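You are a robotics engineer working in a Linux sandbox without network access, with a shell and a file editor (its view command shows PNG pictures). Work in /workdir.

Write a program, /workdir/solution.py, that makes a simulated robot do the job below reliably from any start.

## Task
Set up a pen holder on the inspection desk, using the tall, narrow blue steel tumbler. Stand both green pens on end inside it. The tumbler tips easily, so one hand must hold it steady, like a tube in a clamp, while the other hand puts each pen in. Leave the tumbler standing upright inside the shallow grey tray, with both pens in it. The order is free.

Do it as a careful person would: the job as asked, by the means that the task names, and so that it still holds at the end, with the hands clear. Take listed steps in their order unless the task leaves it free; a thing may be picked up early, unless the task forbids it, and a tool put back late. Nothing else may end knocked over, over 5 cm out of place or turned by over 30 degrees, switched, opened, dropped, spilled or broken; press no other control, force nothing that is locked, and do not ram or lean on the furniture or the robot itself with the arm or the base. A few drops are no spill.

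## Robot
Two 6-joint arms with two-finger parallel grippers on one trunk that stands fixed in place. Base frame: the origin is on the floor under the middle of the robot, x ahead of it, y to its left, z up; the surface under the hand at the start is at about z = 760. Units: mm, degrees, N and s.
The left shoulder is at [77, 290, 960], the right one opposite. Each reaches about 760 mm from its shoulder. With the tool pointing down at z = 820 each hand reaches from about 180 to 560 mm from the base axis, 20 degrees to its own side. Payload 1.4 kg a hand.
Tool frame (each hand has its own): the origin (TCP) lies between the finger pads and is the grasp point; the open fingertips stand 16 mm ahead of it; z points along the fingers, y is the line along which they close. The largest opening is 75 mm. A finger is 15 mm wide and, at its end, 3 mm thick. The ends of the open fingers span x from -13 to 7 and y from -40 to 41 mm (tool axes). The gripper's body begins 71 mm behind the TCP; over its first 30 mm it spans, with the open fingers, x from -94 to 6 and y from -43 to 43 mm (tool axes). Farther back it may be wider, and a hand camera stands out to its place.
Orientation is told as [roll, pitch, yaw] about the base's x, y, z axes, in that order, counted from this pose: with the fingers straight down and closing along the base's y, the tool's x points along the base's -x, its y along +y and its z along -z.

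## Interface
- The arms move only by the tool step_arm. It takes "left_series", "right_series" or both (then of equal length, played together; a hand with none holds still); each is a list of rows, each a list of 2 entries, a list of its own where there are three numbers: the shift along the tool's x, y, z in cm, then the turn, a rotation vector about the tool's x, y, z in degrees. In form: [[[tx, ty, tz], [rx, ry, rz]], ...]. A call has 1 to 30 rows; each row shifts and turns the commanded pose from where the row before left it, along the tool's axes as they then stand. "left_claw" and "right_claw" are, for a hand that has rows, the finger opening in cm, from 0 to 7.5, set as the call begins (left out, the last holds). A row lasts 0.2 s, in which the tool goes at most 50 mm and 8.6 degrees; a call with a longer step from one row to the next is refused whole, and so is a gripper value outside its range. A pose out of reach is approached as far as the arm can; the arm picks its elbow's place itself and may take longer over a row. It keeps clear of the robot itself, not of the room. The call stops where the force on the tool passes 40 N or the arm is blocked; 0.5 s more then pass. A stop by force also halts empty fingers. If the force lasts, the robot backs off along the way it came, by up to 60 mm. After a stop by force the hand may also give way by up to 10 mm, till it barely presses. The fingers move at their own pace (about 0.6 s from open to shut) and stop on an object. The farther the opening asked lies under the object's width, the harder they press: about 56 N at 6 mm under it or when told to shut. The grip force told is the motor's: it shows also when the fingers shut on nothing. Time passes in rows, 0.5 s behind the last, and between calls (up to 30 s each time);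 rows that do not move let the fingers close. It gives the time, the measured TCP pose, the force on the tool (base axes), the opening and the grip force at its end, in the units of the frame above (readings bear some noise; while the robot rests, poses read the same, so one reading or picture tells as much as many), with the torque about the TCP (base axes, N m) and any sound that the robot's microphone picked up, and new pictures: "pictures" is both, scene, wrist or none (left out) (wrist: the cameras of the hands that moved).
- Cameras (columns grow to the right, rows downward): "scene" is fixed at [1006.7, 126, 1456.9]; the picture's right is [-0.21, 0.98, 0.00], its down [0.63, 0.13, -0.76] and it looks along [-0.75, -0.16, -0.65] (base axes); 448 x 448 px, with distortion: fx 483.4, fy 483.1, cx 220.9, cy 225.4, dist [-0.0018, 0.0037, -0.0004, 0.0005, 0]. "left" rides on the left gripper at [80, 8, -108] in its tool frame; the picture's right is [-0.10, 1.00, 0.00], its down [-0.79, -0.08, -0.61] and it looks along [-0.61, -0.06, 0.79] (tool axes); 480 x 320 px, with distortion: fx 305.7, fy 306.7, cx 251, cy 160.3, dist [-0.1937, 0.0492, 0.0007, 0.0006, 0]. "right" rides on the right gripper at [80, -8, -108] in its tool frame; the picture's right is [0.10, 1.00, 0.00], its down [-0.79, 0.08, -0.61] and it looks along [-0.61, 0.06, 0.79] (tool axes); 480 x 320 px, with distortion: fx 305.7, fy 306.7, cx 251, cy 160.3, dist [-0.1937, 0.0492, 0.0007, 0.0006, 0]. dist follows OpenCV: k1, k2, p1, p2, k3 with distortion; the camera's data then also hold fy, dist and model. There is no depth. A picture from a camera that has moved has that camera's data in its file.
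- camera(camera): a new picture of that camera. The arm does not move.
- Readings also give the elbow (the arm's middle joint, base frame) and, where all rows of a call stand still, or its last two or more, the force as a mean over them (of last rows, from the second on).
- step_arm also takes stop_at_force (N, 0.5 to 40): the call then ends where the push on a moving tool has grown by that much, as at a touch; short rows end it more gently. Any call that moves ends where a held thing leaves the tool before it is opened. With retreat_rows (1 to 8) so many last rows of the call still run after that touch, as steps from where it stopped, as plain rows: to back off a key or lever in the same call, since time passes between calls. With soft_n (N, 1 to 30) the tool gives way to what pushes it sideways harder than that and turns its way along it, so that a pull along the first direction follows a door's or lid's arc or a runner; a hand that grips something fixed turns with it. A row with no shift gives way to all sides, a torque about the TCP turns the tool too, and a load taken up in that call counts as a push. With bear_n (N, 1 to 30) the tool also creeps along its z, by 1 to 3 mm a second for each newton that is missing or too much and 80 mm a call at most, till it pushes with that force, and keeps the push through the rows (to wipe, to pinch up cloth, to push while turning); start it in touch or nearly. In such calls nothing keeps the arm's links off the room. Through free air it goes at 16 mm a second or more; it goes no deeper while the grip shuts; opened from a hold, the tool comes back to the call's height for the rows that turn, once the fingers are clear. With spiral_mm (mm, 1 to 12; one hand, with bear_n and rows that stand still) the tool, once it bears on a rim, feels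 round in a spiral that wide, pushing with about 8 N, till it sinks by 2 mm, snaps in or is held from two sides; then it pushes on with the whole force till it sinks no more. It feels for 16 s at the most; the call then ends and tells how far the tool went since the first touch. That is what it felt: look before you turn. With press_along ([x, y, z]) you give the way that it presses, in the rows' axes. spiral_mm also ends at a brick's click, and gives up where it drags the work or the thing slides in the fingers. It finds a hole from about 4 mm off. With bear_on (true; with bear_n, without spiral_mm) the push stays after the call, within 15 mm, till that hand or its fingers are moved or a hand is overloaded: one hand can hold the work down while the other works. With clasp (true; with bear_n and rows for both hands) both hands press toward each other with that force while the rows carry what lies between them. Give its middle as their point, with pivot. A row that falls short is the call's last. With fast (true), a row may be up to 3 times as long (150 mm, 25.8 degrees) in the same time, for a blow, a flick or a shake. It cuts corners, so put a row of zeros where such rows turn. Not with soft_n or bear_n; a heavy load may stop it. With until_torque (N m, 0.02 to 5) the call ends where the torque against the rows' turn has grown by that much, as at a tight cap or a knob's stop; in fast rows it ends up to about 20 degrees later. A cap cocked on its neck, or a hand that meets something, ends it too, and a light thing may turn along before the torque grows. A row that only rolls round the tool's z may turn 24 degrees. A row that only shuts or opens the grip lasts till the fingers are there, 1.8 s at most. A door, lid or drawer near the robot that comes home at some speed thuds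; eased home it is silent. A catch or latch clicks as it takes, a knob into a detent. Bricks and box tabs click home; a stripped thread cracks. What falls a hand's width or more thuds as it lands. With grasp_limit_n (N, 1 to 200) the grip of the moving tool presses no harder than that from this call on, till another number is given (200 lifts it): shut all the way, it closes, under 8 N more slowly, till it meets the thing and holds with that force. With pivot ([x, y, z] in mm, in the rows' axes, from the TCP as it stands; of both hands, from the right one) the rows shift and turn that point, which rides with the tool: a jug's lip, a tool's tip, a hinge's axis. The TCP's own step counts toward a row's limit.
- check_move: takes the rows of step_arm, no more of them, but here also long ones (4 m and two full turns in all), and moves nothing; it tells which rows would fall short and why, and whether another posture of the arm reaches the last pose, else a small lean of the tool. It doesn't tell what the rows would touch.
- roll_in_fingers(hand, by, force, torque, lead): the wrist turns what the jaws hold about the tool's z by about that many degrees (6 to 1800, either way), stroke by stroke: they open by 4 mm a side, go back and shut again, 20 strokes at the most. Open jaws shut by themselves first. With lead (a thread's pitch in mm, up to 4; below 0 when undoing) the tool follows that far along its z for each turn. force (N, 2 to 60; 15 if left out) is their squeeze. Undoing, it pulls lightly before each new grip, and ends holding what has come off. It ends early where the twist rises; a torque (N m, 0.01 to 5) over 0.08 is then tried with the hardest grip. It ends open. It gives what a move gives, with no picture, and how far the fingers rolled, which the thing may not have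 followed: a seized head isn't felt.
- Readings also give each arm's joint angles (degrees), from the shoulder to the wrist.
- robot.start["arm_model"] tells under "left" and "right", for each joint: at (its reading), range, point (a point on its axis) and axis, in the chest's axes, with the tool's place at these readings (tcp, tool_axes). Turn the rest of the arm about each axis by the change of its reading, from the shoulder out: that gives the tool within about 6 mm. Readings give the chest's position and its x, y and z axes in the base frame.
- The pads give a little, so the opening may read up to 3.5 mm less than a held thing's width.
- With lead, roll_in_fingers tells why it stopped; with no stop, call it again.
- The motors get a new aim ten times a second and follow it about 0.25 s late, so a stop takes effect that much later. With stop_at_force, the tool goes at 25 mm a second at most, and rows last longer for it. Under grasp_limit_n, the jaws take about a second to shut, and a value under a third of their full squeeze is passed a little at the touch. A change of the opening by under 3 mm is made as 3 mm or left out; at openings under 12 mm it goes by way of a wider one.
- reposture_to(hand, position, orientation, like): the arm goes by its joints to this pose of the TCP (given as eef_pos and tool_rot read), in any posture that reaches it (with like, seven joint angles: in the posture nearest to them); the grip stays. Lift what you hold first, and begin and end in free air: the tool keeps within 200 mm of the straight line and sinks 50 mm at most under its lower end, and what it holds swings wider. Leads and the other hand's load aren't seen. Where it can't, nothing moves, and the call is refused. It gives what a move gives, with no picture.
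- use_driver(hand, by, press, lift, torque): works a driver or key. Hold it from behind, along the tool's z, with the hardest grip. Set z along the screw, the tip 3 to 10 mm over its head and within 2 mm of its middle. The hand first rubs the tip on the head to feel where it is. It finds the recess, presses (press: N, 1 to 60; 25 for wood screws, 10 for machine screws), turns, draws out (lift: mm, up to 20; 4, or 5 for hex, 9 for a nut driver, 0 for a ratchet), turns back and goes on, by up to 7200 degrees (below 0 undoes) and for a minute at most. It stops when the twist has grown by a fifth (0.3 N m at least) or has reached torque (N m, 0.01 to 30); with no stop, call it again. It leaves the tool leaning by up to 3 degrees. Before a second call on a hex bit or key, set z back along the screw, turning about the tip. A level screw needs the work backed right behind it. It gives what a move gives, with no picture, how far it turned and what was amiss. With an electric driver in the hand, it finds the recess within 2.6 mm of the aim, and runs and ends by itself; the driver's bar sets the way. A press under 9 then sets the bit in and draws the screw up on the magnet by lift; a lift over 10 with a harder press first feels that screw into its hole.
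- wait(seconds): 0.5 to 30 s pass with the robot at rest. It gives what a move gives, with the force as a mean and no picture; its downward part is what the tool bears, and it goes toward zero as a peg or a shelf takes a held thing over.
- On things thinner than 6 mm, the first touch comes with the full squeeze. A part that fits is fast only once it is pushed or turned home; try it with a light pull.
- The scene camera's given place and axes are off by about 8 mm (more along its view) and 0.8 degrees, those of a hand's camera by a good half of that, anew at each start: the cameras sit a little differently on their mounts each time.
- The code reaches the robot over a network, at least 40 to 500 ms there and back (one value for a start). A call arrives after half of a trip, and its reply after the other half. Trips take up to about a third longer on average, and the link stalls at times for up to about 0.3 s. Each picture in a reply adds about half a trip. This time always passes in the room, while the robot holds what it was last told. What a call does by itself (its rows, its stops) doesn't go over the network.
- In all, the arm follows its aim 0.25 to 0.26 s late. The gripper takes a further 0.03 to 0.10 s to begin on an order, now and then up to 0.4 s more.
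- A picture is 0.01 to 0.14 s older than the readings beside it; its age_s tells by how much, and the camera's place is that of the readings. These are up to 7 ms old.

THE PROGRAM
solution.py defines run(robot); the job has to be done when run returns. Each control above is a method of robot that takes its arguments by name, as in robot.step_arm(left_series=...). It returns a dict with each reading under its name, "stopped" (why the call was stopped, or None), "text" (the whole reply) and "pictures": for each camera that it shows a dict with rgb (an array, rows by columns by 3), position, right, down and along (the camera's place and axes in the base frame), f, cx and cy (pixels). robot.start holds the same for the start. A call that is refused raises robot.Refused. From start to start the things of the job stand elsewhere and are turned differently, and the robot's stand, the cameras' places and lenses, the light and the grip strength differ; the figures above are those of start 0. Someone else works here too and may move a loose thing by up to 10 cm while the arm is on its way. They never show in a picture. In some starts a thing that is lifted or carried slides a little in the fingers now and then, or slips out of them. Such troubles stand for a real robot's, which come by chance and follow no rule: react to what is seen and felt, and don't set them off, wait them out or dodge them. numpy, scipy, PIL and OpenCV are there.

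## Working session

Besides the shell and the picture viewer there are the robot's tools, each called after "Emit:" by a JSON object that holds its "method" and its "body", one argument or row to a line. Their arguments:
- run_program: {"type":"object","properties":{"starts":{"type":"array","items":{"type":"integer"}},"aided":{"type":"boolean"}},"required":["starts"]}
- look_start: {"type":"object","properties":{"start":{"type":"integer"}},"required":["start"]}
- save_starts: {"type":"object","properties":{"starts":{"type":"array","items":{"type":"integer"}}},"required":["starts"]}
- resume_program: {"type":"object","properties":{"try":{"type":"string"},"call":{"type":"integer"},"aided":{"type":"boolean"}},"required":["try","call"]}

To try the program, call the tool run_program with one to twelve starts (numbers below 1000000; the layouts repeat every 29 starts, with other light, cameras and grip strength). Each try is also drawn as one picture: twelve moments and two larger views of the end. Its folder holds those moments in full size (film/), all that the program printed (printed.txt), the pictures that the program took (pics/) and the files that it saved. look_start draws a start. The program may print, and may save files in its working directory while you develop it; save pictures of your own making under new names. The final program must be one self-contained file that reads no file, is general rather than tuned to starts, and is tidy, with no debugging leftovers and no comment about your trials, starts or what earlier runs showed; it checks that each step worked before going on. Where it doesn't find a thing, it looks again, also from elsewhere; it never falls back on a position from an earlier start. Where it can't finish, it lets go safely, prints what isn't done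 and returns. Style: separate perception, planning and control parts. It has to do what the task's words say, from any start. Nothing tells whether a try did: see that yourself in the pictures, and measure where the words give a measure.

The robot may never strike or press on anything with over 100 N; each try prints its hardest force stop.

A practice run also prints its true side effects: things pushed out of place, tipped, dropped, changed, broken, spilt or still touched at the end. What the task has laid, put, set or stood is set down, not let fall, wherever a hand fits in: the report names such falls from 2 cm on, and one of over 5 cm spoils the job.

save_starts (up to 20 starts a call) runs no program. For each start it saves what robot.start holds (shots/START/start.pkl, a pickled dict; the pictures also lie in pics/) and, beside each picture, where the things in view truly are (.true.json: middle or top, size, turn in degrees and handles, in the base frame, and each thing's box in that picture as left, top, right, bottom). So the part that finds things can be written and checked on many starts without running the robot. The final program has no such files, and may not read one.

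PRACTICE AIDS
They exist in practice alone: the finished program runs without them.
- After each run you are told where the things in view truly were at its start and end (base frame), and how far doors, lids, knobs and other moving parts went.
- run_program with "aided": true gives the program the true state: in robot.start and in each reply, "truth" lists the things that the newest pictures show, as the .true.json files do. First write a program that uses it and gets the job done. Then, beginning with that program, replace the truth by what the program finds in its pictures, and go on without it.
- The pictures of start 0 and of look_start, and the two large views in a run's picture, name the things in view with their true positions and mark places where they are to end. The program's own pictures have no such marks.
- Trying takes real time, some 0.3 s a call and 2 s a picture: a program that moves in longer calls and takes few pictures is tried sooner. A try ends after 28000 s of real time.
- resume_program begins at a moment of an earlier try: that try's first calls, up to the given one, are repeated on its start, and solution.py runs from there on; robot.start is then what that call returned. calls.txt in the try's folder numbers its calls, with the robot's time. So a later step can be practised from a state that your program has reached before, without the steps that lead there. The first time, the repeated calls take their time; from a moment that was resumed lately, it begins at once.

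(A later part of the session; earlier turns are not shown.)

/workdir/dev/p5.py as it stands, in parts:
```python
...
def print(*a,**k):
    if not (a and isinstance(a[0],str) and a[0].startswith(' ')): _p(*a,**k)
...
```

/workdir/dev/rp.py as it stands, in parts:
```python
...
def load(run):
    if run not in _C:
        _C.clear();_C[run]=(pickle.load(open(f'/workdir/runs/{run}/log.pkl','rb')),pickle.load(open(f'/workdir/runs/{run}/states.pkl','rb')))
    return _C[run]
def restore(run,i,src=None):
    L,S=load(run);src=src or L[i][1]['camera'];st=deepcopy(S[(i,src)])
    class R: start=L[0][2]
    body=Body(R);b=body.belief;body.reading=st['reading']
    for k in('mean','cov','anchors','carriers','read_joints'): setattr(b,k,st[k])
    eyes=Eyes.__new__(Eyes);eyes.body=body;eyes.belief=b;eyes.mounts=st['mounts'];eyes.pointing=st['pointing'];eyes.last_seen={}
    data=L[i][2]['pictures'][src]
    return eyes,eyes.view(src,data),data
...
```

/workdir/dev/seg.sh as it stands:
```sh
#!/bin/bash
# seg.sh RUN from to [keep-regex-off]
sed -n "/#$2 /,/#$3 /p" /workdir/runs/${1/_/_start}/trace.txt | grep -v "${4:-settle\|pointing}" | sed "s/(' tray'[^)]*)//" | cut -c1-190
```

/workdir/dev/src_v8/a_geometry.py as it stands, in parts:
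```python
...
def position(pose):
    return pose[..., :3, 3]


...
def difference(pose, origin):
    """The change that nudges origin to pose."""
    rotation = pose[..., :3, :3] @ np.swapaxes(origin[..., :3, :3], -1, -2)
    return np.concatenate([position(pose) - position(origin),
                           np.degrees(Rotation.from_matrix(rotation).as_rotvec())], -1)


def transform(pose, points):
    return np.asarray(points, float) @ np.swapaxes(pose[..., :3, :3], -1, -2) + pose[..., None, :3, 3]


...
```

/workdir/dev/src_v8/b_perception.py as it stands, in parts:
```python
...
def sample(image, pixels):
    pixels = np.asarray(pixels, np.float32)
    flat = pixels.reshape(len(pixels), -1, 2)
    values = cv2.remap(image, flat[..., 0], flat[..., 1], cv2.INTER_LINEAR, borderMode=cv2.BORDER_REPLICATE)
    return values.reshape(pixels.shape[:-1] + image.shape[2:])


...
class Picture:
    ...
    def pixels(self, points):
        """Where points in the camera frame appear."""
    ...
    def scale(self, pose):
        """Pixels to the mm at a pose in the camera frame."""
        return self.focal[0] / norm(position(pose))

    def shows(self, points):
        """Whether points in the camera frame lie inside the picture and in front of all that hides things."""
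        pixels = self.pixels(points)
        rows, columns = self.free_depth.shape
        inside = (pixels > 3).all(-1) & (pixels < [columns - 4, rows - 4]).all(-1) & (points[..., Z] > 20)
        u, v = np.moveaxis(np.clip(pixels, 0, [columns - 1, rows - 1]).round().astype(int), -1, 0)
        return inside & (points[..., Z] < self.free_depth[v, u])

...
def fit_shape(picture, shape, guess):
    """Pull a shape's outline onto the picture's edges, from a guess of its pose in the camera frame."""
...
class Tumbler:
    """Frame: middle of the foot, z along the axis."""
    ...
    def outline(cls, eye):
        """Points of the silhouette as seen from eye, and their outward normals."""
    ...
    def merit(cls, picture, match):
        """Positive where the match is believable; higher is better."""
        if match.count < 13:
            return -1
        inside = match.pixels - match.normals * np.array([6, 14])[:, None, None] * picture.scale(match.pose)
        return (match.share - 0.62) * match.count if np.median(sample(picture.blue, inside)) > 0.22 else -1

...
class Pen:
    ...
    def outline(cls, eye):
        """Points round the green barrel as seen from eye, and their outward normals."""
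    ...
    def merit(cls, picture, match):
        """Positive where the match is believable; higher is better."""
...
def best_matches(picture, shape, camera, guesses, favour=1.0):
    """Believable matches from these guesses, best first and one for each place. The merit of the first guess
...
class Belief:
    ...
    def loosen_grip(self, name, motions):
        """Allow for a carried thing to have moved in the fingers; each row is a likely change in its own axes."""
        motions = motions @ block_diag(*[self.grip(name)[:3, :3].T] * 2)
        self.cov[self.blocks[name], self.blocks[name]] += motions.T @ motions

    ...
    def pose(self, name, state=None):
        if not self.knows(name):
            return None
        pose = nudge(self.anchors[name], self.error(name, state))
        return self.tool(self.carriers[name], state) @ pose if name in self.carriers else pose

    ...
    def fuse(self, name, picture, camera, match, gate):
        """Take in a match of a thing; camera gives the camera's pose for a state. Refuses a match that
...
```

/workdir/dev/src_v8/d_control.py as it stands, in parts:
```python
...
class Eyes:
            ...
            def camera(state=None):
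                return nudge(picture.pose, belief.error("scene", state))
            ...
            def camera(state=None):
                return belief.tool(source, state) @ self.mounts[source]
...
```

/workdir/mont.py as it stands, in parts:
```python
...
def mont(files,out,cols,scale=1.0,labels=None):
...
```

Emit:
{"method": "run_program", "body": {
  "starts": [113,55,126,127,128,129,130,131,132,133,134,135],
  "aided": true
}}

```text
start 113: the program ran to its end; ended at 339 s after 202 calls; force stops 0; side effects: none; picture: runs/023_start113/film.png
truly, at the start (base frame, mm): steel tumbler middle [459.0, -35.0, 850.0], turned -55.0 degrees; pen middle [489.0, -263.0, 765.0], turned 2.0 degrees; flask top [459.0, -35.0, 768.0], turned -55.0 degrees; pen middle [325.0, -33.0, 765.0], turned 104.0 degrees; sample tray top [421.0, 181.0, 768.0], turned -122.0 degrees; sample tray middle [421.0, 181.0, 780.0], turned -122.0 degrees; head route card middle [610.0, -100.0, 760.0], turned -87.0 degrees; ink pad middle [650.0, 50.0, 768.0], turned -90.0 degrees
truly, at the end (base frame, mm): steel tumbler middle [427.0, 172.0, 858.0], turned -31.0 degrees; sample tray top [421.0, 181.0, 768.0], turned -122.0 degrees; sample tray middle [421.0, 181.0, 780.0], turned -122.0 degrees; QC PASS stamp middle [610.0, 380.0, 799.0], turned -90.0 degrees; cord route card middle [610.0, 230.0, 760.0], turned -90.0 degrees; grey rag middle [682.0, -425.0, 773.0], its own corners [[654.0, -333.0, 761.0], [716.0, -415.0, 762.0], [702.0, -538.0, 764.0], [593.0, -433.0, 762.0]], 38% lying open
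truly, parts that move: qc desk right drawer slides from 0 (shut) to 427 (open) mm: 0 at the start, 0 to 0 on the way, 0 at the end
[159] Setback: stopped in row 12 (left hand): the held thing left the tool; the commanded pose is now the measured one.
[202] Done: both pens stand in the tumbler, and the tumbler stands in the tray.
[202] cpu 14

start 55: the program ran to its end; ended at 346 s after 187 calls; force stops 0; side effects: none; picture: runs/023_start55/film.png
truly, at the start (base frame, mm): steel tumbler middle [459.0, -35.0, 850.0], turned -55.0 degrees; pen middle [489.0, -263.0, 765.0], turned 2.0 degrees; pen middle [325.0, -33.0, 765.0], turned 104.0 degrees; sample tray top [421.0, 181.0, 768.0], turned -122.0 degrees; sample tray middle [421.0, 181.0, 780.0], turned -122.0 degrees; head route card middle [610.0, -100.0, 760.0], turned -87.0 degrees; ink pad middle [650.0, 50.0, 768.0], turned -90.0 degrees; qc desk right drawer middle [544.0, -198.0, 604.0], slid to 0.0 (shut 0.0, open 427.0)
truly, at the end (base frame, mm): steel tumbler middle [425.0, 171.0, 858.0], turned -15.0 degrees; sample tray top [421.0, 181.0, 768.0], turned -122.0 degrees; sample tray middle [421.0, 181.0, 780.0], turned -122.0 degrees; cord route card middle [610.0, 230.0, 760.0], turned -90.0 degrees; grey rag middle [682.0, -425.0, 773.0], its own corners [[654.0, -333.0, 761.0], [716.0, -415.0, 762.0], [702.0, -538.0, 764.0], [593.0, -433.0, 762.0]], 38% lying open
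truly, parts that move: qc desk right drawer slides from 0 (shut) to 427 (open) mm: 0 at the start, 0 to 0 on the way, 0 at the end; qc desk left drawer slides from 0 (shut) to 427 (open) mm: 0 at the start, 0 to 0 on the way, 0 at the end
[187] Done: both pens stand in the tumbler, and the tumbler stands in the tray.
[187] cpu 12

start 126: the program ran to its end; ended at 257 s after 147 calls; force stops 0; side effects: none; picture: runs/023_start126/film.png
truly, at the start (base frame, mm): steel tumbler middle [429.0, 4.0, 850.0], turned -140.0 degrees; pen middle [458.0, -338.0, 765.0], turned 67.0 degrees; flask top [429.0, 4.0, 768.0], turned -140.0 degrees; pen middle [312.0, -186.0, 765.0], turned 123.0 degrees; sample tray top [365.0, 286.0, 768.0], turned -147.0 degrees; head route card middle [560.0, -150.0, 760.0], turned -87.0 degrees; sample tray middle [365.0, 286.0, 780.0], turned -147.0 degrees; ink pad middle [600.0, 0.0, 768.0], turned -90.0 degrees; cord route card middle [560.0, 180.0, 760.0], turned -90.0 degrees; rocker switch middle [690.0, -180.0, 774.0], turned -102.0 degrees; carbon brush middle [680.0, -260.0, 767.0], turned -93.0 degrees; qc desk right drawer middle [494.0, -248.0, 604.0], slid to 0.0 (shut 0.0, open 427.0); ball bearing middle [700.0, -130.0, 764.0], turned -111.0 degrees; ball bearing middle [710.0, -90.0, 764.0], turned -120.0 degrees; carbon brush middle [720.0, -270.0, 767.0], turned -84.0 degrees; QC PASS stamp middle [560.0, 330.0, 799.0], turned -90.0 degrees
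truly, at the end (base frame, mm): steel tumbler middle [364.0, 280.0, 858.0], turned -104.0 degrees; pen middle [368.0, 282.0, 843.0], turned -102.0 degrees; sample tray top [365.0, 286.0, 768.0], turned -147.0 degrees; sample tray middle [365.0, 286.0, 780.0], turned -147.0 degrees; QC PASS stamp middle [560.0, 330.0, 799.0], turned -90.0 degrees; cord route card middle [560.0, 180.0, 760.0], turned -90.0 degrees; inspection form middle [630.0, 480.0, 760.0], its own corners [[521.0, 548.0, 760.0], [529.0, 401.0, 761.0], [739.0, 411.0, 760.0], [731.0, 559.0, 760.0]], 100% lying open; grey rag middle [632.0, -475.0, 773.0], its own corners [[604.0, -383.0, 761.0], [666.0, -465.0, 762.0], [652.0, -588.0, 764.0], [543.0, -483.0, 762.0]], 38% lying open; head route card middle [560.0, -150.0, 760.0], turned -87.0 degrees
truly, parts that move: qc desk right drawer slides from 0 (shut) to 427 (open) mm: 0 at the start, 0 to 0 on the way, 0 at the end; qc desk left drawer slides from 0 (shut) to 427 (open) mm: 0 at the start, 0 to 0 on the way, 0 at the end
[147] Done: both pens stand in the tumbler, and the tumbler stands in the tray.
[147] cpu 14

start 127: the program ran to its end; ended at 250 s after 167 calls; force stops 0; side effects: none; picture: runs/023_start127/film.png
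truly, at the start (base frame, mm): steel tumbler middle [397.0, 134.0, 850.0], turned -51.0 degrees; pen middle [409.0, -342.0, 765.0], turned 7.0 degrees; flask top [397.0, 134.0, 768.0], turned -51.0 degrees; pen middle [367.0, -114.0, 765.0], turned -160.0 degrees; sample tray top [431.0, 323.0, 768.0], turned 100.0 degrees; sample tray middle [431.0, 323.0, 780.0], turned 100.0 degrees; cord route card middle [610.0, 230.0, 760.0], turned -90.0 degrees; head route card middle [610.0, -100.0, 760.0], turned -87.0 degrees; QC PASS stamp middle [610.0, 380.0, 799.0], turned -90.0 degrees; ink pad middle [650.0, 50.0, 768.0], turned -90.0 degrees; qc desk right drawer middle [544.0, -198.0, 604.0], slid to 0.0 (shut 0.0, open 427.0); qc desk left drawer middle [544.0, 337.0, 604.0], slid to 0.0 (shut 0.0, open 427.0)
truly, at the end (base frame, mm): steel tumbler middle [438.0, 327.0, 858.0], turned -20.0 degrees; flask top [438.0, 327.0, 776.0], turned -20.0 degrees; sample tray top [431.0, 323.0, 768.0], turned 100.0 degrees; sample tray middle [431.0, 323.0, 780.0], turned 100.0 degrees; QC PASS stamp middle [610.0, 380.0, 799.0], turned -90.0 degrees; cord route card middle [610.0, 230.0, 760.0], turned -90.0 degrees; grey rag middle [682.0, -425.0, 773.0], its own corners [[654.0, -333.0, 761.0], [716.0, -415.0, 762.0], [702.0, -538.0, 764.0], [593.0, -433.0, 762.0]], 38% lying open
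truly, parts that move: qc desk right drawer slides from 0 (shut) to 427 (open) mm: 0 at the start, 0 to 0 on the way, 0 at the end; qc desk left drawer slides from 0 (shut) to 427 (open) mm: 0 at the start, 0 to 0 on the way, 0 at the end
[167] Done: both pens stand in the tumbler, and the tumbler stands in the tray.
[167] cpu 13

start 128: the program ran to its end; ended at 290 s after 174 calls; force stops 0; side effects: none; picture: runs/023_start128/film.png
truly, at the start (base frame, mm): steel tumbler middle [344.0, 84.0, 850.0], turned -102.0 degrees; pen middle [367.0, -173.0, 765.0], turned -39.0 degrees; pen middle [500.0, -82.0, 765.0], turned -142.0 degrees; sample tray top [418.0, 357.0, 768.0], turned -130.0 degrees; sample tray middle [418.0, 357.0, 780.0], turned -130.0 degrees; cord route card middle [610.0, 280.0, 760.0], turned -90.0 degrees; ink pad middle [650.0, 100.0, 768.0], turned -90.0 degrees; QC PASS stamp middle [610.0, 430.0, 799.0], turned -90.0 degrees; head route card middle [610.0, -50.0, 760.0], turned -87.0 degrees
truly, at the end (base frame, mm): steel tumbler middle [429.0, 361.0, 858.0], turned -49.0 degrees; flask top [429.0, 361.0, 776.0], turned -49.0 degrees; pen middle [426.0, 356.0, 841.0], turned -27.0 degrees; sample tray top [418.0, 357.0, 768.0], turned -130.0 degrees; sample tray middle [418.0, 357.0, 780.0], turned -130.0 degrees; cord route card middle [610.0, 280.0, 760.0], turned -90.0 degrees; grey rag middle [682.0, -375.0, 773.0], its own corners [[654.0, -283.0, 761.0], [716.0, -365.0, 762.0], [702.0, -488.0, 764.0], [593.0, -383.0, 762.0]], 38% lying open
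truly, parts that move: qc desk left drawer slides from 0 (shut) to 427 (open) mm: 0 at the start, 0 to 0 on the way, 0 at the end; qc desk right drawer slides from 0 (shut) to 427 (open) mm: 0 at the start, 0 to 0 on the way, 0 at the end
[81] Setback: the pen has been moved.
[174] Done: both pens stand in the tumbler, and the tumbler stands in the tray.
[174] cpu 12

start 129: the program ran to its end; ended at 278 s after 194 calls; force stops 0; side effects: none; picture: runs/023_start129/film.png
truly, at the start (base frame, mm): steel tumbler middle [557.0, -137.0, 850.0], turned -135.0 degrees; pen middle [450.0, -333.0, 765.0], turned -142.0 degrees; flask top [557.0, -137.0, 768.0], turned -135.0 degrees; pen middle [431.0, -168.0, 765.0], turned -84.0 degrees; sample tray top [544.0, 257.0, 768.0], turned 55.0 degrees; sample tray middle [544.0, 257.0, 780.0], turned 55.0 degrees; head route card middle [710.0, -200.0, 760.0], turned -87.0 degrees
truly, at the end (base frame, mm): steel tumbler middle [551.0, 258.0, 858.0], turned -110.0 degrees; pen middle [554.0, 267.0, 845.0], turned -118.0 degrees; sample tray middle [544.0, 257.0, 780.0], turned 55.0 degrees
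truly, parts that move: qc desk left drawer slides from 0 (shut) to 427 (open) mm: 0 at the start, 0 to 0 on the way, 0 at the end; qc desk right drawer slides from 0 (shut) to 427 (open) mm: 0 at the start, 0 to 0 on the way, 0 at the end
[29] Setback: the pen has been moved.
[194] Done: both pens stand in the tumbler, and the tumbler stands in the tray.
[194] cpu 13

start 130: the program ran to its end; ended at 385 s after 280 calls; force stops 0; side effects: none; picture: runs/023_start130/film.png
truly, at the start (base frame, mm): steel tumbler middle [326.0, 24.0, 850.0], turned -36.0 degrees; pen middle [410.0, -310.0, 765.0], turned -85.0 degrees; flask top [326.0, 24.0, 768.0], turned -36.0 degrees; pen middle [332.0, -150.0, 765.0], turned -162.0 degrees; sample tray top [339.0, 259.0, 768.0], turned 167.0 degrees; sample tray middle [339.0, 259.0, 780.0], turned 167.0 degrees; ink pad middle [600.0, 50.0, 768.0], turned -90.0 degrees; cord route card middle [560.0, 230.0, 760.0], turned -90.0 degrees; head route card middle [560.0, -100.0, 760.0], turned -87.0 degrees; QC PASS stamp middle [560.0, 380.0, 799.0], turned -90.0 degrees
truly, at the end (base frame, mm): steel tumbler middle [344.0, 262.0, 858.0], turned 13.0 degrees; flask top [344.0, 262.0, 776.0], turned 13.0 degrees; sample tray top [339.0, 259.0, 768.0], turned 167.0 degrees; sample tray middle [339.0, 259.0, 780.0], turned 167.0 degrees; cord route card middle [560.0, 230.0, 760.0], turned -90.0 degrees; grey rag middle [632.0, -425.0, 773.0], its own corners [[604.0, -333.0, 761.0], [666.0, -415.0, 762.0], [652.0, -538.0, 764.0], [543.0, -433.0, 762.0]], 38% lying open; inspection form middle [630.0, 530.0, 760.0], its own corners [[521.0, 598.0, 760.0], [529.0, 451.0, 761.0], [739.0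, 461.0, 760.0], [731.0, 609.0, 760.0]], 100% lying open
truly, parts that move: qc desk left drawer slides from 0 (shut) to 427 (open) mm: 0 at the start, 0 to 0 on the way, 0 at the end; qc desk right drawer slides from 0 (shut) to 427 (open) mm: 0 at the start, 0 to 0 on the way, 0 at the end
[34] Setback: stopped in row 6 (right hand): the held thing left the tool; the commanded pose is now the measured one.
[79] Setback: the pen is not where it was.
[99] Setback: stopped in row 18 (right hand): the held thing left the tool; the commanded pose is now the measured one.
[120] Setback: stopped in row 5 (right hand): the held thing left the tool; the commanded pose is now the measured one.
[174] Setback: the tumbler slid in the fingers and was set down.
[215] Setback: the tumbler slid in the fingers and was set down.
[280] Done: both pens stand in the tumbler, and the tumbler stands in the tray.
[280] cpu 27

start 131: the program ran to its end; ended at 329 s after 220 calls; force stops 0; side effects: none; picture: runs/023_start131/film.png
truly, at the start (base frame, mm): steel tumbler middle [425.0, 3.0, 850.0], turned 96.0 degrees; pen middle [453.0, -300.0, 765.0], turned 10.0 degrees; pen middle [523.0, -49.0, 765.0], turned -75.0 degrees; sample tray top [527.0, 286.0, 768.0], turned -87.0 degrees; sample tray middle [527.0, 286.0, 780.0], turned -87.0 degrees; ink pad middle [700.0, 100.0, 768.0], turned -90.0 degrees; head route card middle [660.0, -50.0, 760.0], turned -87.0 degrees; cord route card middle [660.0, 280.0, 760.0], turned -90.0 degrees
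truly, at the end (base frame, mm): steel tumbler middle [541.0, 281.0, 858.0], turned 170.0 degrees; pen middle [542.0, 280.0, 841.0], turned -65.0 degrees; sample tray middle [527.0, 286.0, 780.0], turned -87.0 degrees; QC PASS stamp middle [660.0, 430.0, 799.0], turned -90.0 degrees
truly, parts that move: qc desk right drawer slides from 0 (shut) to 427 (open) mm: 0 at the start, 0 to 0 on the way, 0 at the end
[124] Setback: stopped in row 8 (right hand): the held thing left the tool; the commanded pose is now the measured one.
[142] Setback: stopped in row 6 (right hand): the held thing left the tool; the commanded pose is now the measured one.
[213] Setback: the left hand did not arrive.
[220] Done: both pens stand in the tumbler, and the tumbler stands in the tray.
[220] cpu 14

start 132: the program ran to its end; ended at 404 s after 212 calls; force stops 0; side effects: none; picture: runs/023_start132/film.png
truly, at the start (base frame, mm): steel tumbler middle [452.0, -169.0, 850.0], turned 86.0 degrees; pen middle [372.0, -283.0, 765.0], turned -107.0 degrees; flask top [452.0, -169.0, 768.0], turned 86.0 degrees; pen middle [341.0, -92.0, 765.0], turned 109.0 degrees; sample tray top [411.0, 249.0, 768.0], turned 98.0 degrees; sample tray middle [411.0, 249.0, 780.0], turned 98.0 degrees; head route card middle [610.0, -150.0, 760.0], turned -87.0 degrees; cord route card middle [610.0, 180.0, 760.0], turned -90.0 degrees; qc desk right drawer middle [544.0, -248.0, 604.0], slid to 0.0 (shut 0.0, open 427.0); ink pad middle [650.0, 0.0, 768.0], turned -90.0 degrees
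truly, at the end (base frame, mm): steel tumbler middle [419.0, 251.0, 858.0], turned -152.0 degrees; pen middle [410.0, 247.0, 845.0], turned 2.0 degrees; sample tray middle [411.0, 249.0, 780.0], turned 98.0 degrees; QC PASS stamp middle [610.0, 330.0, 799.0], turned -90.0 degrees
truly, parts that move: qc desk right drawer slides from 0 (shut) to 427 (open) mm: 0 at the start, 0 to 0 on the way, 0 at the end; qc desk left drawer slides from 0 (shut) to 427 (open) mm: 0 at the start, 0 to 0 on the way, 0 at the end
[77] Setback: stopped in row 6 (right hand): the held thing left the tool; the commanded pose is now the measured one.
[212] Done: both pens stand in the tumbler, and the tumbler stands in the tray.
[212] cpu 21

start 133: the program ran to its end; ended at 272 s after 179 calls; force stops 0; side effects: none; picture: runs/023_start133/film.png
truly, at the start (base frame, mm): steel tumbler middle [497.0, -18.0, 850.0], turned 118.0 degrees; pen middle [380.0, -390.0, 765.0], turned 87.0 degrees; flask top [497.0, -18.0, 768.0], turned 118.0 degrees; pen middle [449.0, -148.0, 765.0], turned 13.0 degrees; sample tray top [447.0, 196.0, 768.0], turned 7.0 degrees; sample tray middle [447.0, 196.0, 780.0], turned 7.0 degrees; cord route card middle [660.0, 180.0, 760.0], turned -90.0 degrees; head route card middle [660.0, -150.0, 760.0], turned -87.0 degrees; ink pad middle [700.0, 0.0, 768.0], turned -90.0 degrees; QC PASS stamp middle [660.0, 330.0, 799.0], turned -90.0 degrees
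truly, at the end (base frame, mm): steel tumbler middle [456.0, 198.0, 858.0], turned 149.0 degrees; pen middle [450.0, 198.0, 842.0], turned -66.0 degrees; sample tray middle [447.0, 196.0, 780.0], turned 7.0 degrees
truly, parts that move: qc desk left drawer slides from 0 (shut) to 427 (open) mm: 0 at the start, 0 to 0 on the way, 0 at the end; qc desk right drawer slides from 0 (shut) to 427 (open) mm: 0 at the start, 0 to 0 on the way, 0 at the end
[179] Done: both pens stand in the tumbler, and the tumbler stands in the tray.
[179] cpu 12

start 134: the program ran to its end; ended at 294 s after 170 calls; force stops 0; side effects: none; picture: runs/023_start134/film.png
truly, at the start (base frame, mm): steel tumbler middle [496.0, -28.0, 850.0], turned 178.0 degrees; pen middle [471.0, -206.0, 765.0], turned -174.0 degrees; pen middle [557.0, -88.0, 765.0], turned -94.0 degrees; sample tray top [484.0, 263.0, 768.0], turned 144.0 degrees; sample tray middle [484.0, 263.0, 780.0], turned 144.0 degrees; head route card middle [660.0, -50.0, 760.0], turned -87.0 degrees; ink pad middle [700.0, 100.0, 768.0], turned -90.0 degrees; cord route card middle [660.0, 280.0, 760.0], turned -90.0 degrees
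truly, at the end (base frame, mm): steel tumbler middle [489.0, 263.0, 858.0], turned -139.0 degrees; pen middle [484.0, 271.0, 844.0], turned -75.0 degrees; sample tray middle [484.0, 263.0, 780.0], turned 144.0 degrees; cord route card middle [660.0, 280.0, 760.0], turned -90.0 degrees
truly, parts that move: qc desk right drawer slides from 0 (shut) to 427 (open) mm: 0 at the start, 0 to 0 on the way, 0 at the end
[170] Done: both pens stand in the tumbler, and the tumbler stands in the tray.
[170] cpu 11

start 135: the program ran to its end; ended at 296 s after 171 calls; force stops 0; side effects: none; picture: runs/023_start135/film.png
truly, at the start (base frame, mm): steel tumbler middle [437.0, 68.0, 850.0], turned 89.0 degrees; pen middle [383.0, -259.0, 765.0], turned -4.0 degrees; flask top [437.0, 68.0, 768.0], turned 89.0 degrees; pen middle [393.0, -26.0, 765.0], turned -32.0 degrees; sample tray top [407.0, 255.0, 768.0], turned -144.0 degrees; sample tray middle [407.0, 255.0, 780.0], turned -144.0 degrees; ink pad middle [650.0, 100.0, 768.0], turned -90.0 degrees; cord route card middle [610.0, 280.0, 760.0], turned -90.0 degrees; head route card middle [610.0, -50.0, 760.0], turned -87.0 degrees
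truly, at the end (base frame, mm): steel tumbler middle [414.0, 256.0, 858.0], turned 125.0 degrees; flask top [414.0, 256.0, 776.0], turned 125.0 degrees; sample tray middle [407.0, 255.0, 780.0], turned -144.0 degrees; cord route card middle [610.0, 280.0, 760.0], turned -90.0 degrees; grey rag middle [682.0, -375.0, 773.0], its own corners [[654.0, -283.0, 761.0], [716.0, -365.0, 762.0], [702.0, -488.0, 764.0], [593.0, -383.0, 762.0]], 38% lying open
truly, parts that move: qc desk left drawer slides from 0 (shut) to 427 (open) mm: 0 at the start, 0 to 0 on the way, 0 at the end; qc desk right drawer slides from 0 (shut) to 427 (open) mm: 0 at the start, 0 to 0 on the way, 0 at the end
[171] Done: both pens stand in the tumbler, and the tumbler stands in the tray.
[171] cpu 12
```

```bash
cd /workdir && dev/seg.sh 023_131 203 221 'pointing' | cut -c1-170; echo ....; dev/seg.sh 023_113 152 175 'settle' | cut -c1-170
```

```text
    #203 camera scene ('mbler', 506, 235, 910, 151, 1) ('pen', 499, 239, 896, -43, 87) 
      fuse tumbler share 0.96/78 surprise 580 REFUSED
      fuse tumbler share 0.96/78 surprise 8 
      fuse tray share 0.79/38 surprise 2 
      carried [500.4 231.5 814.7] 16.0 grasp [-22.   -3.8 119.5]
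      settle [ -7.5  55.8   1.8  -2.3 -15.9  10.3]
    #204 l n14  t 308.1 [505.4, 288.6, 940.2] F [0.2, -0.6, -2.0] w 66.0 51.7 
      settle [-5.5  1.1 -1.3  0.3  0.3  0.3]
    #205 l n4  t 309.5 [499.8, 289.0, 933.2] F [2.4, -0.2, -3.6] w 66.0 52.2 
      settle [ 0.1  0.6  5.7  0.4 -0.9  0. ]
    #206 l n3  t 310.7 [500.2, 289.9, 938.0] F [3.1, -0.3, -5.0] w 66.0 52.1 
      settle [-0.3 -0.3  0.8  0.3 -0.3 -0. ]
    #207 camera scene ('mbler', 505, 289, 909, 160, 16) 
      fuse tumbler share 0.88/72 surprise 13 
      fuse tray share 0.76/41 surprise 3 
      carried [523.6 284.1 818.2] 1.5 grasp [-22.3  -1.7 119.7]
      settle [  3.8   2.4 -40.1  -1.4   0.3   0.4]
    #208 l n11  t 313.9 [501.6, 290.5, 902.4] F [-2.5, 0.5, -1.2] w 66.0 51.4 
      settle [ 2.6  1.8 -4.6 -0.3  0.2  0.1]
    #209 l n4  t 315.3 [503.8, 292.3, 897.9] F [-1.3, -1.6, 0.0] w 66.0 52.1 
      settle [ 0.4  0.1 -0.1 -0.2 -0.2 -0.1]
    #210 camera scene ('mbler', 509, 291, 869, 161, 15) 
      fuse tumbler share 0.88/91 surprise 8 
      fuse tray share 1.00/54 surprise 4 
    #211 l n7 {'bear_n': 3} t 316.7 [505.8, 293.3, 897.9] F [-2.78, -1.32, 0.58] w 66.0 51.9 {'left hand out of reach, approached as far as the arm can': 'row 2 (row 2: j
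      touched 7.0334729967675
    #212 l n4 {'left_claw': 7.5} t 318.1 [509.4, 294.6, 907.1] F [-1.56, -1.15, -0.35] w 75.0 0.0 
    #213 l n11  t 319.1 [509.8, 297.6, 910.1] F [2.5, -0.6, -2.6] w 75.0 0.1 {'left hand out of reach, approached as far as the arm can': 'row 2 (row 2: joint 4 at its en
Setback: the left hand did not arrive.
    #214 r n2  t 320.1 [370.9, -378.8, 1079.8] F [0.02, 0.49, -1.59] w 36.1 0.0 
    #215 r n3  t 321.3 [370.9, -378.8, 1079.8] F [0.0, 0.26, -1.32] w 36.1 0.1 
    #216 l n4 {'left_claw': 7.5} t 322.7 [509.7, 297.7, 910.2] F [2.03, -0.54, -2.48] w 75.0 0.1 
    #217 l n11  t 324.3 [485.3, 305.5, 917.0] F [2.5, -0.1, -2.1] w 75.0 0.1 {'left hand out of reach, approached as far as the arm can': 'row 5 (row 5: joint 4 at its en
    #218 camera scene ('mbler', 541, 281, 858, 170, 0) ('pen', 542, 280, 841, -65, 78) 
      fuse tumbler share 0.91/105 surprise 10 
      fuse tray share 0.98/47 surprise 2 
    #219 camera scene ('mbler', 541, 281, 858, 170, 0) ('pen', 542, 280, 841, -65, 78) 
      fuse tumbler share 0.91/105 surprise 2 
      fuse tray share 0.98/47 surprise 2 
    #220 l n17 {'left_claw': 3.6} t 329.1 [363.5, 382.2, 1081.4] F [-3.6, 1.7, -3.6] w 36.1 0.1 
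Done: both pens stand in the tumbler, and the tumbler stands in the tray.
cpu 14
....
    #152 l n6  t 255.0 [444.6, -38.9, 895.3] F [0.3, -0.6, -4.2] w 66.8 57.7 
    #153 l n4  t 256.6 [448.5, -41.1, 903.7] F [3.4, -1.5, -4.8] w 66.8 57.6 
    #154 camera scene ('mbler', 461, -33, 864, -54, 1) 
      fuse tumbler share 1.00/13 surprise 1 
      fuse tray share 0.86/55 surprise 0 
      carried [459.8 -27.8 773.6] 1.1 grasp [  4.3   0.1 120.8]
    #155 l n9  t 259.8 [441.1, -14.4, 910.7] F [4.7, -0.9, -4.1] w 66.8 57.9 
    #156 camera scene ('mbler', 452, -10, 871, -50, 1) 
      fuse tray share 0.86/55 surprise 0 
      carried [452.3  -4.9 780.7] 0.9 grasp [  4.4   0.1 120.8]
    #157 l n10  t 263.0 [440.4, -14.2, 943.4] F [1.5, -1.6, -4.7] w 66.8 57.6 
    #158 camera scene ('mbler', 451, -9, 903, -50, 1) 
      fuse tumbler share 0.87/13 surprise 1 
      fuse tray share 0.86/55 surprise 0 
      carried [450.2  -4.1 813.8] 0.9 grasp [  3.8  -0.  120.8]
    #159 l n16  t 267.3 [432.7, 31.6, 966.2] F [-0.8, 0.4, -0.8] w 0.0 44.8 {'stopped': 'stopped in row 12 (left hand): the held thing left the tool; the commanded pose i
Setback: stopped in row 12 (left hand): the held thing left the tool; the commanded pose is now the measured one.
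    #160 r n2  t 268.5 [377.0, -382.2, 1084.0] F [0.3, 0.26, -0.06] w 36.0 0.1 
    #161 r n3  t 269.8 [377.0, -382.2, 1084.0] F [0.32, -0.11, 0.11] w 36.0 0.1 
    #162 l n4 {'left_claw': 3.0} t 271.5 [432.6, 31.5, 966.3] F [-0.43, -0.38, -0.78] w 30.0 0.1 
    #163 l n6  t 273.5 [432.5, 30.9, 1007.0] F [0.0, -0.7, -1.9] w 30.0 0.1 
    #164 camera scene ('mbler', 443, 13, 850, -56, 0) 
      fuse tumbler share 0.87/41 surprise 4 
      fuse tray share 0.94/60 surprise 0 
    #165 camera scene ('mbler', 443, 13, 850, -56, 0) 
      fuse tumbler share 0.87/40 surprise 2 
      fuse tray share 0.95/61 surprise 0 
    #166 l n11 {'left_claw': 7.5} t 277.4 [341.0, 157.0, 998.9] F [3.5, -0.1, 2.5] w 75.0 0.1 
    #167 camera left ('mbler', 443, 13, 850, -56, 0) 
      fuse tumbler share 0.88/110 surprise 4 
      gone? tray False 3.4
    #168 l n8 {'left_claw': 7.5} t 280.6 [424.0, 130.4, 933.0] F [-5.8, -0.5, -0.5] w 75.0 0.0 
    #169 camera left ('mbler', 443, 13, 850, -56, 0) 
      fuse tumbler share 0.99/90 surprise 6 
    #170 l n8  t 283.4 [437.0, 70.4, 895.1] F [0.4, 0.5, 1.2] w 75.0 0.2 
    #171 l n3  t 284.7 [429.4, 70.1, 888.9] F [-0.2, 0.7, 1.5] w 75.0 0.1 
    #172 l n3  t 286.1 [428.4, 69.5, 888.7] F [-0.7, 0.0, -0.3] w 75.0 0.1 
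    #173 l n3  t 287.5 [429.7, 69.8, 889.6] F [-1.4, -0.1, -1.2] w 75.0 0.1 
    #174 camera left ('mbler', 443, 13, 850, -56, 0) 
      fuse tumbler share 0.95/72 surprise 4 
    #175 l n4  t 289.4 [429.8, 40.7, 895.1] F [0.3, 0.3, 2.1] w 75.0 0.0 
```

```bash
cd /workdir && export OMP_NUM_THREADS=1 OPENBLAS_NUM_THREADS=1 && dev/seg.sh 023_131 186 204 'settle' | cut -c1-170; cat dev/rp.py; python3 dev/rp.py 023_start131 3 1 200 203 207 210 tumbler
```

```text
    #186 r n16 {'right_claw': 3.6} t 277.3 [371.3, -377.8, 1077.8] F [-0.2, 2.0, -1.2] w 36.1 0.0 
    #187 camera scene ('mbler', 427, 2, 850, 97, 0) 
      fuse tumbler share 1.00/76 surprise 2 
      fuse tray share 0.86/55 surprise 12 
      carried [428.8  -0.1 759.4] 0.0 grasp [  5.1  -0.1 116.8]
    #188 l n6  t 279.4 [416.3, 2.2, 881.2] F [1.0, -0.5, -5.4] w 66.0 51.9 
    #189 l n6  t 281.2 [423.5, 0.1, 892.6] F [0.9, -0.2, -5.5] w 66.0 52.2 
    #190 l n3  t 282.4 [424.7, -0.2, 894.1] F [0.5, -0.8, -4.3] w 66.0 51.7 
    #191 camera scene ('mbler', 427, 3, 864, 97, 1) 
      fuse tumbler share 1.00/77 surprise 1 
      fuse tray share 0.86/55 surprise 12 
      carried [429.7   1.9 774.6] 0.8 grasp [  4.9  -0.3 117. ]
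    #192 l n16  t 286.6 [444.7, 57.7, 899.9] F [3.5, -2.0, -4.7] w 66.0 52.2 
    #193 l n3  t 287.8 [444.2, 61.7, 897.2] F [4.3, -0.8, -3.2] w 66.0 51.9 
    #194 camera scene ('mbler', 445, 63, 868, 111, 0) 
      fuse tumbler share 1.00/79 surprise 3 
      fuse tray share 0.81/52 surprise 12 
      carried [447.6  60.2 777.9] 0.6 grasp [  4.1   0.2 117.2]
    #195 l n14  t 291.6 [464.7, 114.6, 895.5] F [3.3, -1.4, -4.6] w 66.0 52.3 
    #196 camera scene ('mbler', 465, 116, 867, 124, 0) 
      fuse tumbler share 1.00/67 surprise 2 
      fuse tray share 0.86/55 surprise 4 
      carried [467.  113.2 776. ] 0.4 grasp [  3.8   0.6 117.5]
    #197 l n11  t 294.8 [462.7, 116.6, 933.3] F [0.0, -0.9, -5.3] w 66.0 51.6 
    #198 l n3  t 296.0 [466.5, 115.5, 938.3] F [-0.5, -0.2, -3.6] w 66.0 52.3 
    #199 camera scene ('mbler', 467, 118, 910, 124, 0) 
      fuse tumbler share 1.00/70 surprise 1 
      fuse tray share 0.86/55 surprise 3 
      carried [468.5 114.4 819.2] 0.6 grasp [  4.    0.1 117.5]
    #200 l n15  t 300.0 [487.9, 173.2, 937.0] F [3.7, -1.2, -3.6] w 66.0 51.7 
    #201 camera scene ('mbler', 487, 174, 909, 137, 1) ('pen', 481, 180, 896, -54, 86) 
      fuse tumbler share 1.00/67 surprise 5 
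      fuse tray share 0.88/50 surprise 3 
      carried [489.1 171.  817.7] 0.7 grasp [  4.5   2.6 117.9]
    #202 l n16  t 304.2 [507.9, 234.7, 937.3] F [1.7, -0.4, -2.4] w 66.0 52.1 
    #203 camera scene ('mbler', 506, 235, 910, 151, 1) ('pen', 499, 239, 896, -43, 87) 
      fuse tumbler share 0.96/78 surprise 580 REFUSED
      fuse tumbler share 0.96/78 surprise 8 
      fuse tray share 0.79/38 surprise 2 
      carried [500.4 231.5 814.7] 16.0 grasp [-22.   -3.8 119.5]
    #204 l n14  t 308.1 [505.4, 288.6, 940.2] F [0.2, -0.6, -2.0] w 66.0 51.7 
# replay: rp.py RUN cols scale call... ; draws believed (red) and matched (yellow) outlines
exec(open('/workdir/dev/lib.py').read())
from copy import deepcopy
_C={}
def load(run):
    if run not in _C:
        _C.clear();_C[run]=(pickle.load(open(f'/workdir/runs/{run}/log.pkl','rb')),pickle.load(open(f'/workdir/runs/{run}/states.pkl','rb')))
    return _C[run]
def restore(run,i,src=None):
    L,S=load(run);src=src or L[i][1]['camera'];st=deepcopy(S[(i,src)])
    class R: start=L[0][2]
    body=Body(R);b=body.belief;body.reading=st['reading']
    for k in('mean','cov','anchors','carriers','read_joints'): setattr(b,k,st[k])
    eyes=Eyes.__new__(Eyes);eyes.body=body;eyes.belief=b;eyes.mounts=st['mounts'];eyes.pointing=st['pointing'];eyes.last_seen={}
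    data=L[i][2]['pictures'][src]
    return eyes,eyes.view(src,data),data
SH={'tumbler':Tumbler,'tray':Tray,'pen 1':Pen,'pen 2':Pen}
def draw(run,i,sc=1,names=None,src=None):
    eyes,v,data=restore(run,i,src);b=eyes.belief
    im=cv2.resize((255*(data['rgb'][...,::-1]/255.)**0.7).astype(np.uint8),None,fx=sc,fy=sc,interpolation=cv2.INTER_CUBIC)
    pt=lambda u:tuple(((u+.5)*sc-.5).round().astype(int).tolist());pic=v.picture;r=1
    for n in list(b.anchors):
        if names and not any(k in n for k in names): continue
        sh=SH[n];P=inv(v.camera())@b.pose(n);pts=transform(P,sh.outline(position(inv(P)))[0])
        for u,s in zip(pic.pixels(pts),pic.shows(pts)): cv2.circle(im,pt(u),r if s else 0,(0,0,255),-1)
        m=fit_shape(pic,sh,P)
        if m is not None:
            print(i,n,'share %.2f/%d merit %.2f'%(m.share,m.count,sh.merit(pic,m)),difference(v.camera()@m.pose,b.pose(n)))
            for u in m.pixels: cv2.circle(im,pt(u),r,(0,255,255),-1)
    return im
if __name__=='__main__':
    run=sys.argv[1];sc=float(sys.argv[3]);ids=[int(a) for a in sys.argv[4:] if a.isdigit()];names=[a for a in sys.argv[4:] if not a.isdigit()]
    mont([draw(run,i,sc,names) for i in ids],'/workdir/pics/m1.png',int(sys.argv[2]),1.0,ids)Traceback (most recent call last):
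  File "/workdir/dev/rp.py", line 33, in <module>
    mont([draw(run,i,sc,names) for i in ids],'/workdir/pics/m1.png',int(sys.argv[2]),1.0,ids)
          ~~~~^^^^^^^^^^^^^^^^
  File "/workdir/dev/rp.py", line 19, in draw
    eyes,v,data=restore(run,i,src);b=eyes.belief
                ~~~~~~~^^^^^^^^^^^
  File "/workdir/dev/rp.py", line 10, in restore
    L,S=load(run);src=src or L[i][1]['camera'];st=deepcopy(S[(i,src)])
                             ~~~~~~~^^^^^^^^^^
KeyError: 'camera'
```

```bash
cd /workdir && export OMP_NUM_THREADS=1 OPENBLAS_NUM_THREADS=1 && cat > dev/tu1.py <<'E'
import sys;a=sys.argv[1:];sys.argv=['x']
exec(open('/workdir/dev/rp.py').read().split("if __name__")[0])
run=a[0];ims=[];ids=[]
for i in map(int,a[1:]):
    eyes,v,data=restore(run,i);b=eyes.belief;pic=v.picture;sc=4
    P=inv(v.camera())@b.pose('tumbler');c=pic.pixels(transform(P,[[0,0,90]]))[0].astype(int)
    im0=cv2.resize((255*(data['rgb'][...,::-1]/255.)**0.7).astype(np.uint8),None,fx=sc,fy=sc,interpolation=cv2.INTER_CUBIC)
    pt=lambda u:tuple(((u+.5)*sc-.5).round().astype(int).tolist())
    G=b.pose('tumbler')@Tumbler.SLIDES
    for k,g in enumerate(G):
        m=fit_shape(pic,Tumbler,inv(v.camera())@g)
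        if m is not None: print(i,k,'share %.2f/%d merit %.1f'%(m.share,m.count,Tumbler.merit(pic,m)),difference(v.camera()@m.pose,b.pose('tumbler')))
    m=best_matches(pic,Tumbler,v.camera(),G,favour=1.4)[0]
    im=im0.copy();pts=transform(P,Tumbler.outline(position(inv(P)))[0])
    for u,s in zip(pic.pixels(pts),pic.shows(pts)): cv2.circle(im,pt(u),2 if s else 1,(0,0,255),-1)
    for u in m.pixels: cv2.circle(im,pt(u),2,(0,255,255),-1)
    for x in(im0,im):
        x=np.pad(x,((300,300),(300,300),(0,0)));ims.append(x[c[1]*sc+300-260:c[1]*sc+300+260,c[0]*sc+300-200:c[0]*sc+300+200]);ids.append(i)
mont(ims,'/workdir/pics/m1.png',4,1.0,ids)
E
python3 dev/tu1.py 023_start131 201 203
```

```text
201 0 share 1.00/67 merit 25.5 [ 1.2 -1.2  3.4  1.  -1.3 -0.2]
201 1 share 1.00/66 merit 25.1 [-3.1 -0.3 -4.6  0.6 -2.1 -0.2]
201 2 share 1.00/71 merit 27.0 [ 5.3 -2.2 10.8  1.4 -0.8 -0.2]
201 3 share 1.00/65 merit 24.7 [-3.9 -0.2 -5.5  0.6 -1.7 -0.4]
201 4 share 1.00/66 merit 25.1 [ -6.2   0.4 -10.    0.5  -2.5  -0.3]
201 5 share 1.00/66 merit 25.1 [ 0.5 -1.   2.4  1.1 -1.1 -0.4]
201 6 share 1.00/65 merit 24.7 [ -6.8   0.4 -10.2   0.3  -1.5  -0.3]
201 7 share 1.00/66 merit 25.1 [ -9.3   1.2 -15.3   0.3  -2.8  -0.3]
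201 8 share 0.93/81 merit 25.2 [-22.2   3.7 -29.4   3.4  14.    0. ]
201 9 share 0.95/77 merit 25.5 [-25.4   4.3 -34.7   3.2  13.9  -0.7]
201 10 share 0.45/40 merit -6.6 [  7.6  -4.5 -71.8  -1.8  -6.7   0.5]
201 11 share 0.95/81 merit 27.0 [-24.4   4.2 -33.1   3.4  14.   -0. ]
203 0 share 0.92/61 merit 18.6 [ 1.3 -1.6  4.2 -0.4 -0.7 -0.5]
203 1 share 0.91/61 merit 17.7 [-2.8 -0.4 -3.6 -1.  -1.6 -0.5]
203 2 share 0.93/62 merit 18.9 [ 4.6 -2.7 10.7 -0.1  0.5 -0.4]
203 3 share 0.93/62 merit 18.9 [-2.7 -0.3 -3.  -0.8 -1.3 -0.5]
203 4 share 0.91/61 merit 17.7 [ -7.1   1.  -11.4  -1.3  -2.2  -0.6]
203 5 share 0.93/62 merit 18.9 [ 1.  -1.4  4.2 -0.4 -0.2 -0.5]
203 6 share 0.96/78 merit 26.8 [-22.4   5.5 -30.    3.5  14.4  -0.7]
203 7 share 0.44/40 merit -7.2 [ 22.5 -18.9 -58.9  -7.8  -8.5   0. ]
203 8 share 0.93/81 merit 25.2 [-21.6   5.4 -28.1   3.9  14.8  -0.1]
203 9 share 0.58/52 merit -2.2 [ -7.4  -4.  -59.1  -1.9   3.3   0.1]
203 10 share 0.46/43 merit -6.8 [ 22.  -19.3 -63.2  -8.5  -9.7  -0. ]
203 11 share 0.94/79 merit 25.3 [-23.7   6.1 -31.9   3.7  14.7  -0.2]
```

View /workdir/pics/m1.png

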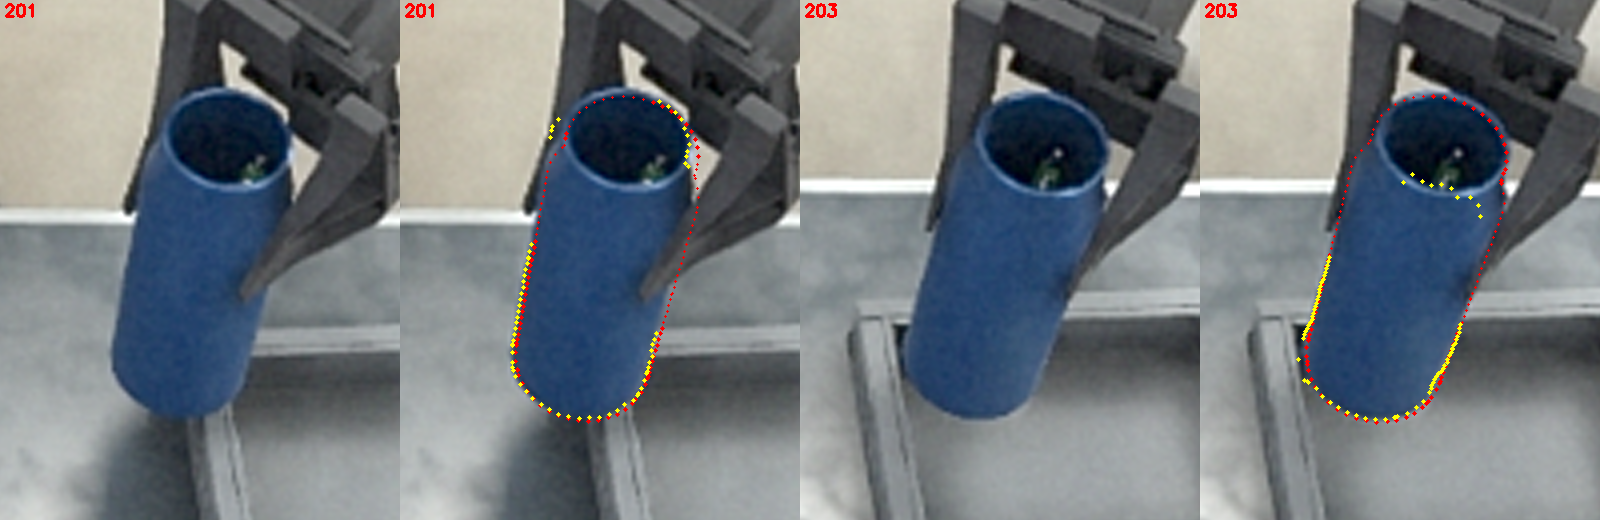

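```bash
cd /workdir && export OMP_NUM_THREADS=1 OPENBLAS_NUM_THREADS=1 && python3 - <<'E'
import pickle
L=pickle.load(open('/workdir/runs/023_start131/log.pkl','rb'))
print([t for t in L[207][2]['truth'] if 'tumbler' in t['name']])
E
cat > dev/tu2.py <<'E'
import sys,builtins,os,re
part=int(sys.argv[1]);sys.argv=['x']
exec(open('/workdir/dev/rp.py').read().split("if __name__")[0])
pr=builtins.print;builtins.print=lambda *a,**k:None
out=[]
for run in [os.path.basename(p) for g in ['01[6-9]*','02*'] for p in sorted(glob.glob('/workdir/runs/'+g))][part::2]:
    try: L,S=load(run)
    except Exception: continue
    for (i,s),st in S.items():
        if s!='scene' or 'tumbler' not in st['carriers']: continue
        tr=[t for t in L[i][2].get('truth',[]) if t['name']=='steel tumbler']
        if not tr: continue
        try: eyes,v,data=restore(run,i,s)
        except Exception: continue
        b=eyes.belief;pic=v.picture;P0=b.pose('tumbler');mean,cov=b.mean.copy(),b.cov.copy();C=[];done=[]
        for k,g in enumerate(P0@Tumbler.SLIDES):
            b.mean,b.cov=mean.copy(),cov.copy()
            m=fit_shape(pic,Tumbler,inv(v.camera())@g)
            if m is None: continue
            me=Tumbler.merit(pic,m)
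            if me<=0 and k: continue
            if any(abs(m.count-o.count)<2 and abs(m.share-o.share)<.02 and norm(difference(m.pose,o.pose)[3:])<2 and np.abs(m.pixels.mean(0)-o.pixels.mean(0)).max()<1 for o in done): continue
            done.append(m);how=None
            out_=m.pixels+m.normals*5*pic.scale(m.pose);ins=m.pixels-m.normals*5*pic.scale(m.pose)
            feats=np.c_[m.points,sample(pic.blue,out_[:,None])[:,0],sample(pic.blue,ins[:,None])[:,0],sample(pic.bright,out_[:,None])[:,0],sample(pic.bright,ins[:,None])[:,0]]
            for name,(mo,gate) in dict(creep=(Tumbler.CREEP,13),slip=(Tumbler.SLIP,25)).items():
                b.loosen_grip('tumbler',mo)
                if eyes.fuse(v,'tumbler',m,gate): how=name;break
            C.append(dict(k=k,share=m.share,count=m.count,merit=me,how=how,pose=b.pose('tumbler'),feats=feats))
        out.append(dict(run=run,i=i,P0=P0,truth=tr[0],C=C))
pickle.dump(out,open(f'/tmp/tu{part}.pkl','wb'));pr(len(out))
E
(timeout 560 python3 dev/tu2.py 0 & timeout 560 python3 dev/tu2.py 1; wait)
```

```text
[{'name': 'steel tumbler', 'centre': [505.0, 289.0, 909.0], 'size': [68.0, 68.0, 180.0], 'yaw': 160.0, 'tilt': 16, 'foot_top_z': [811.0, 1006.0]}]
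282
428
```

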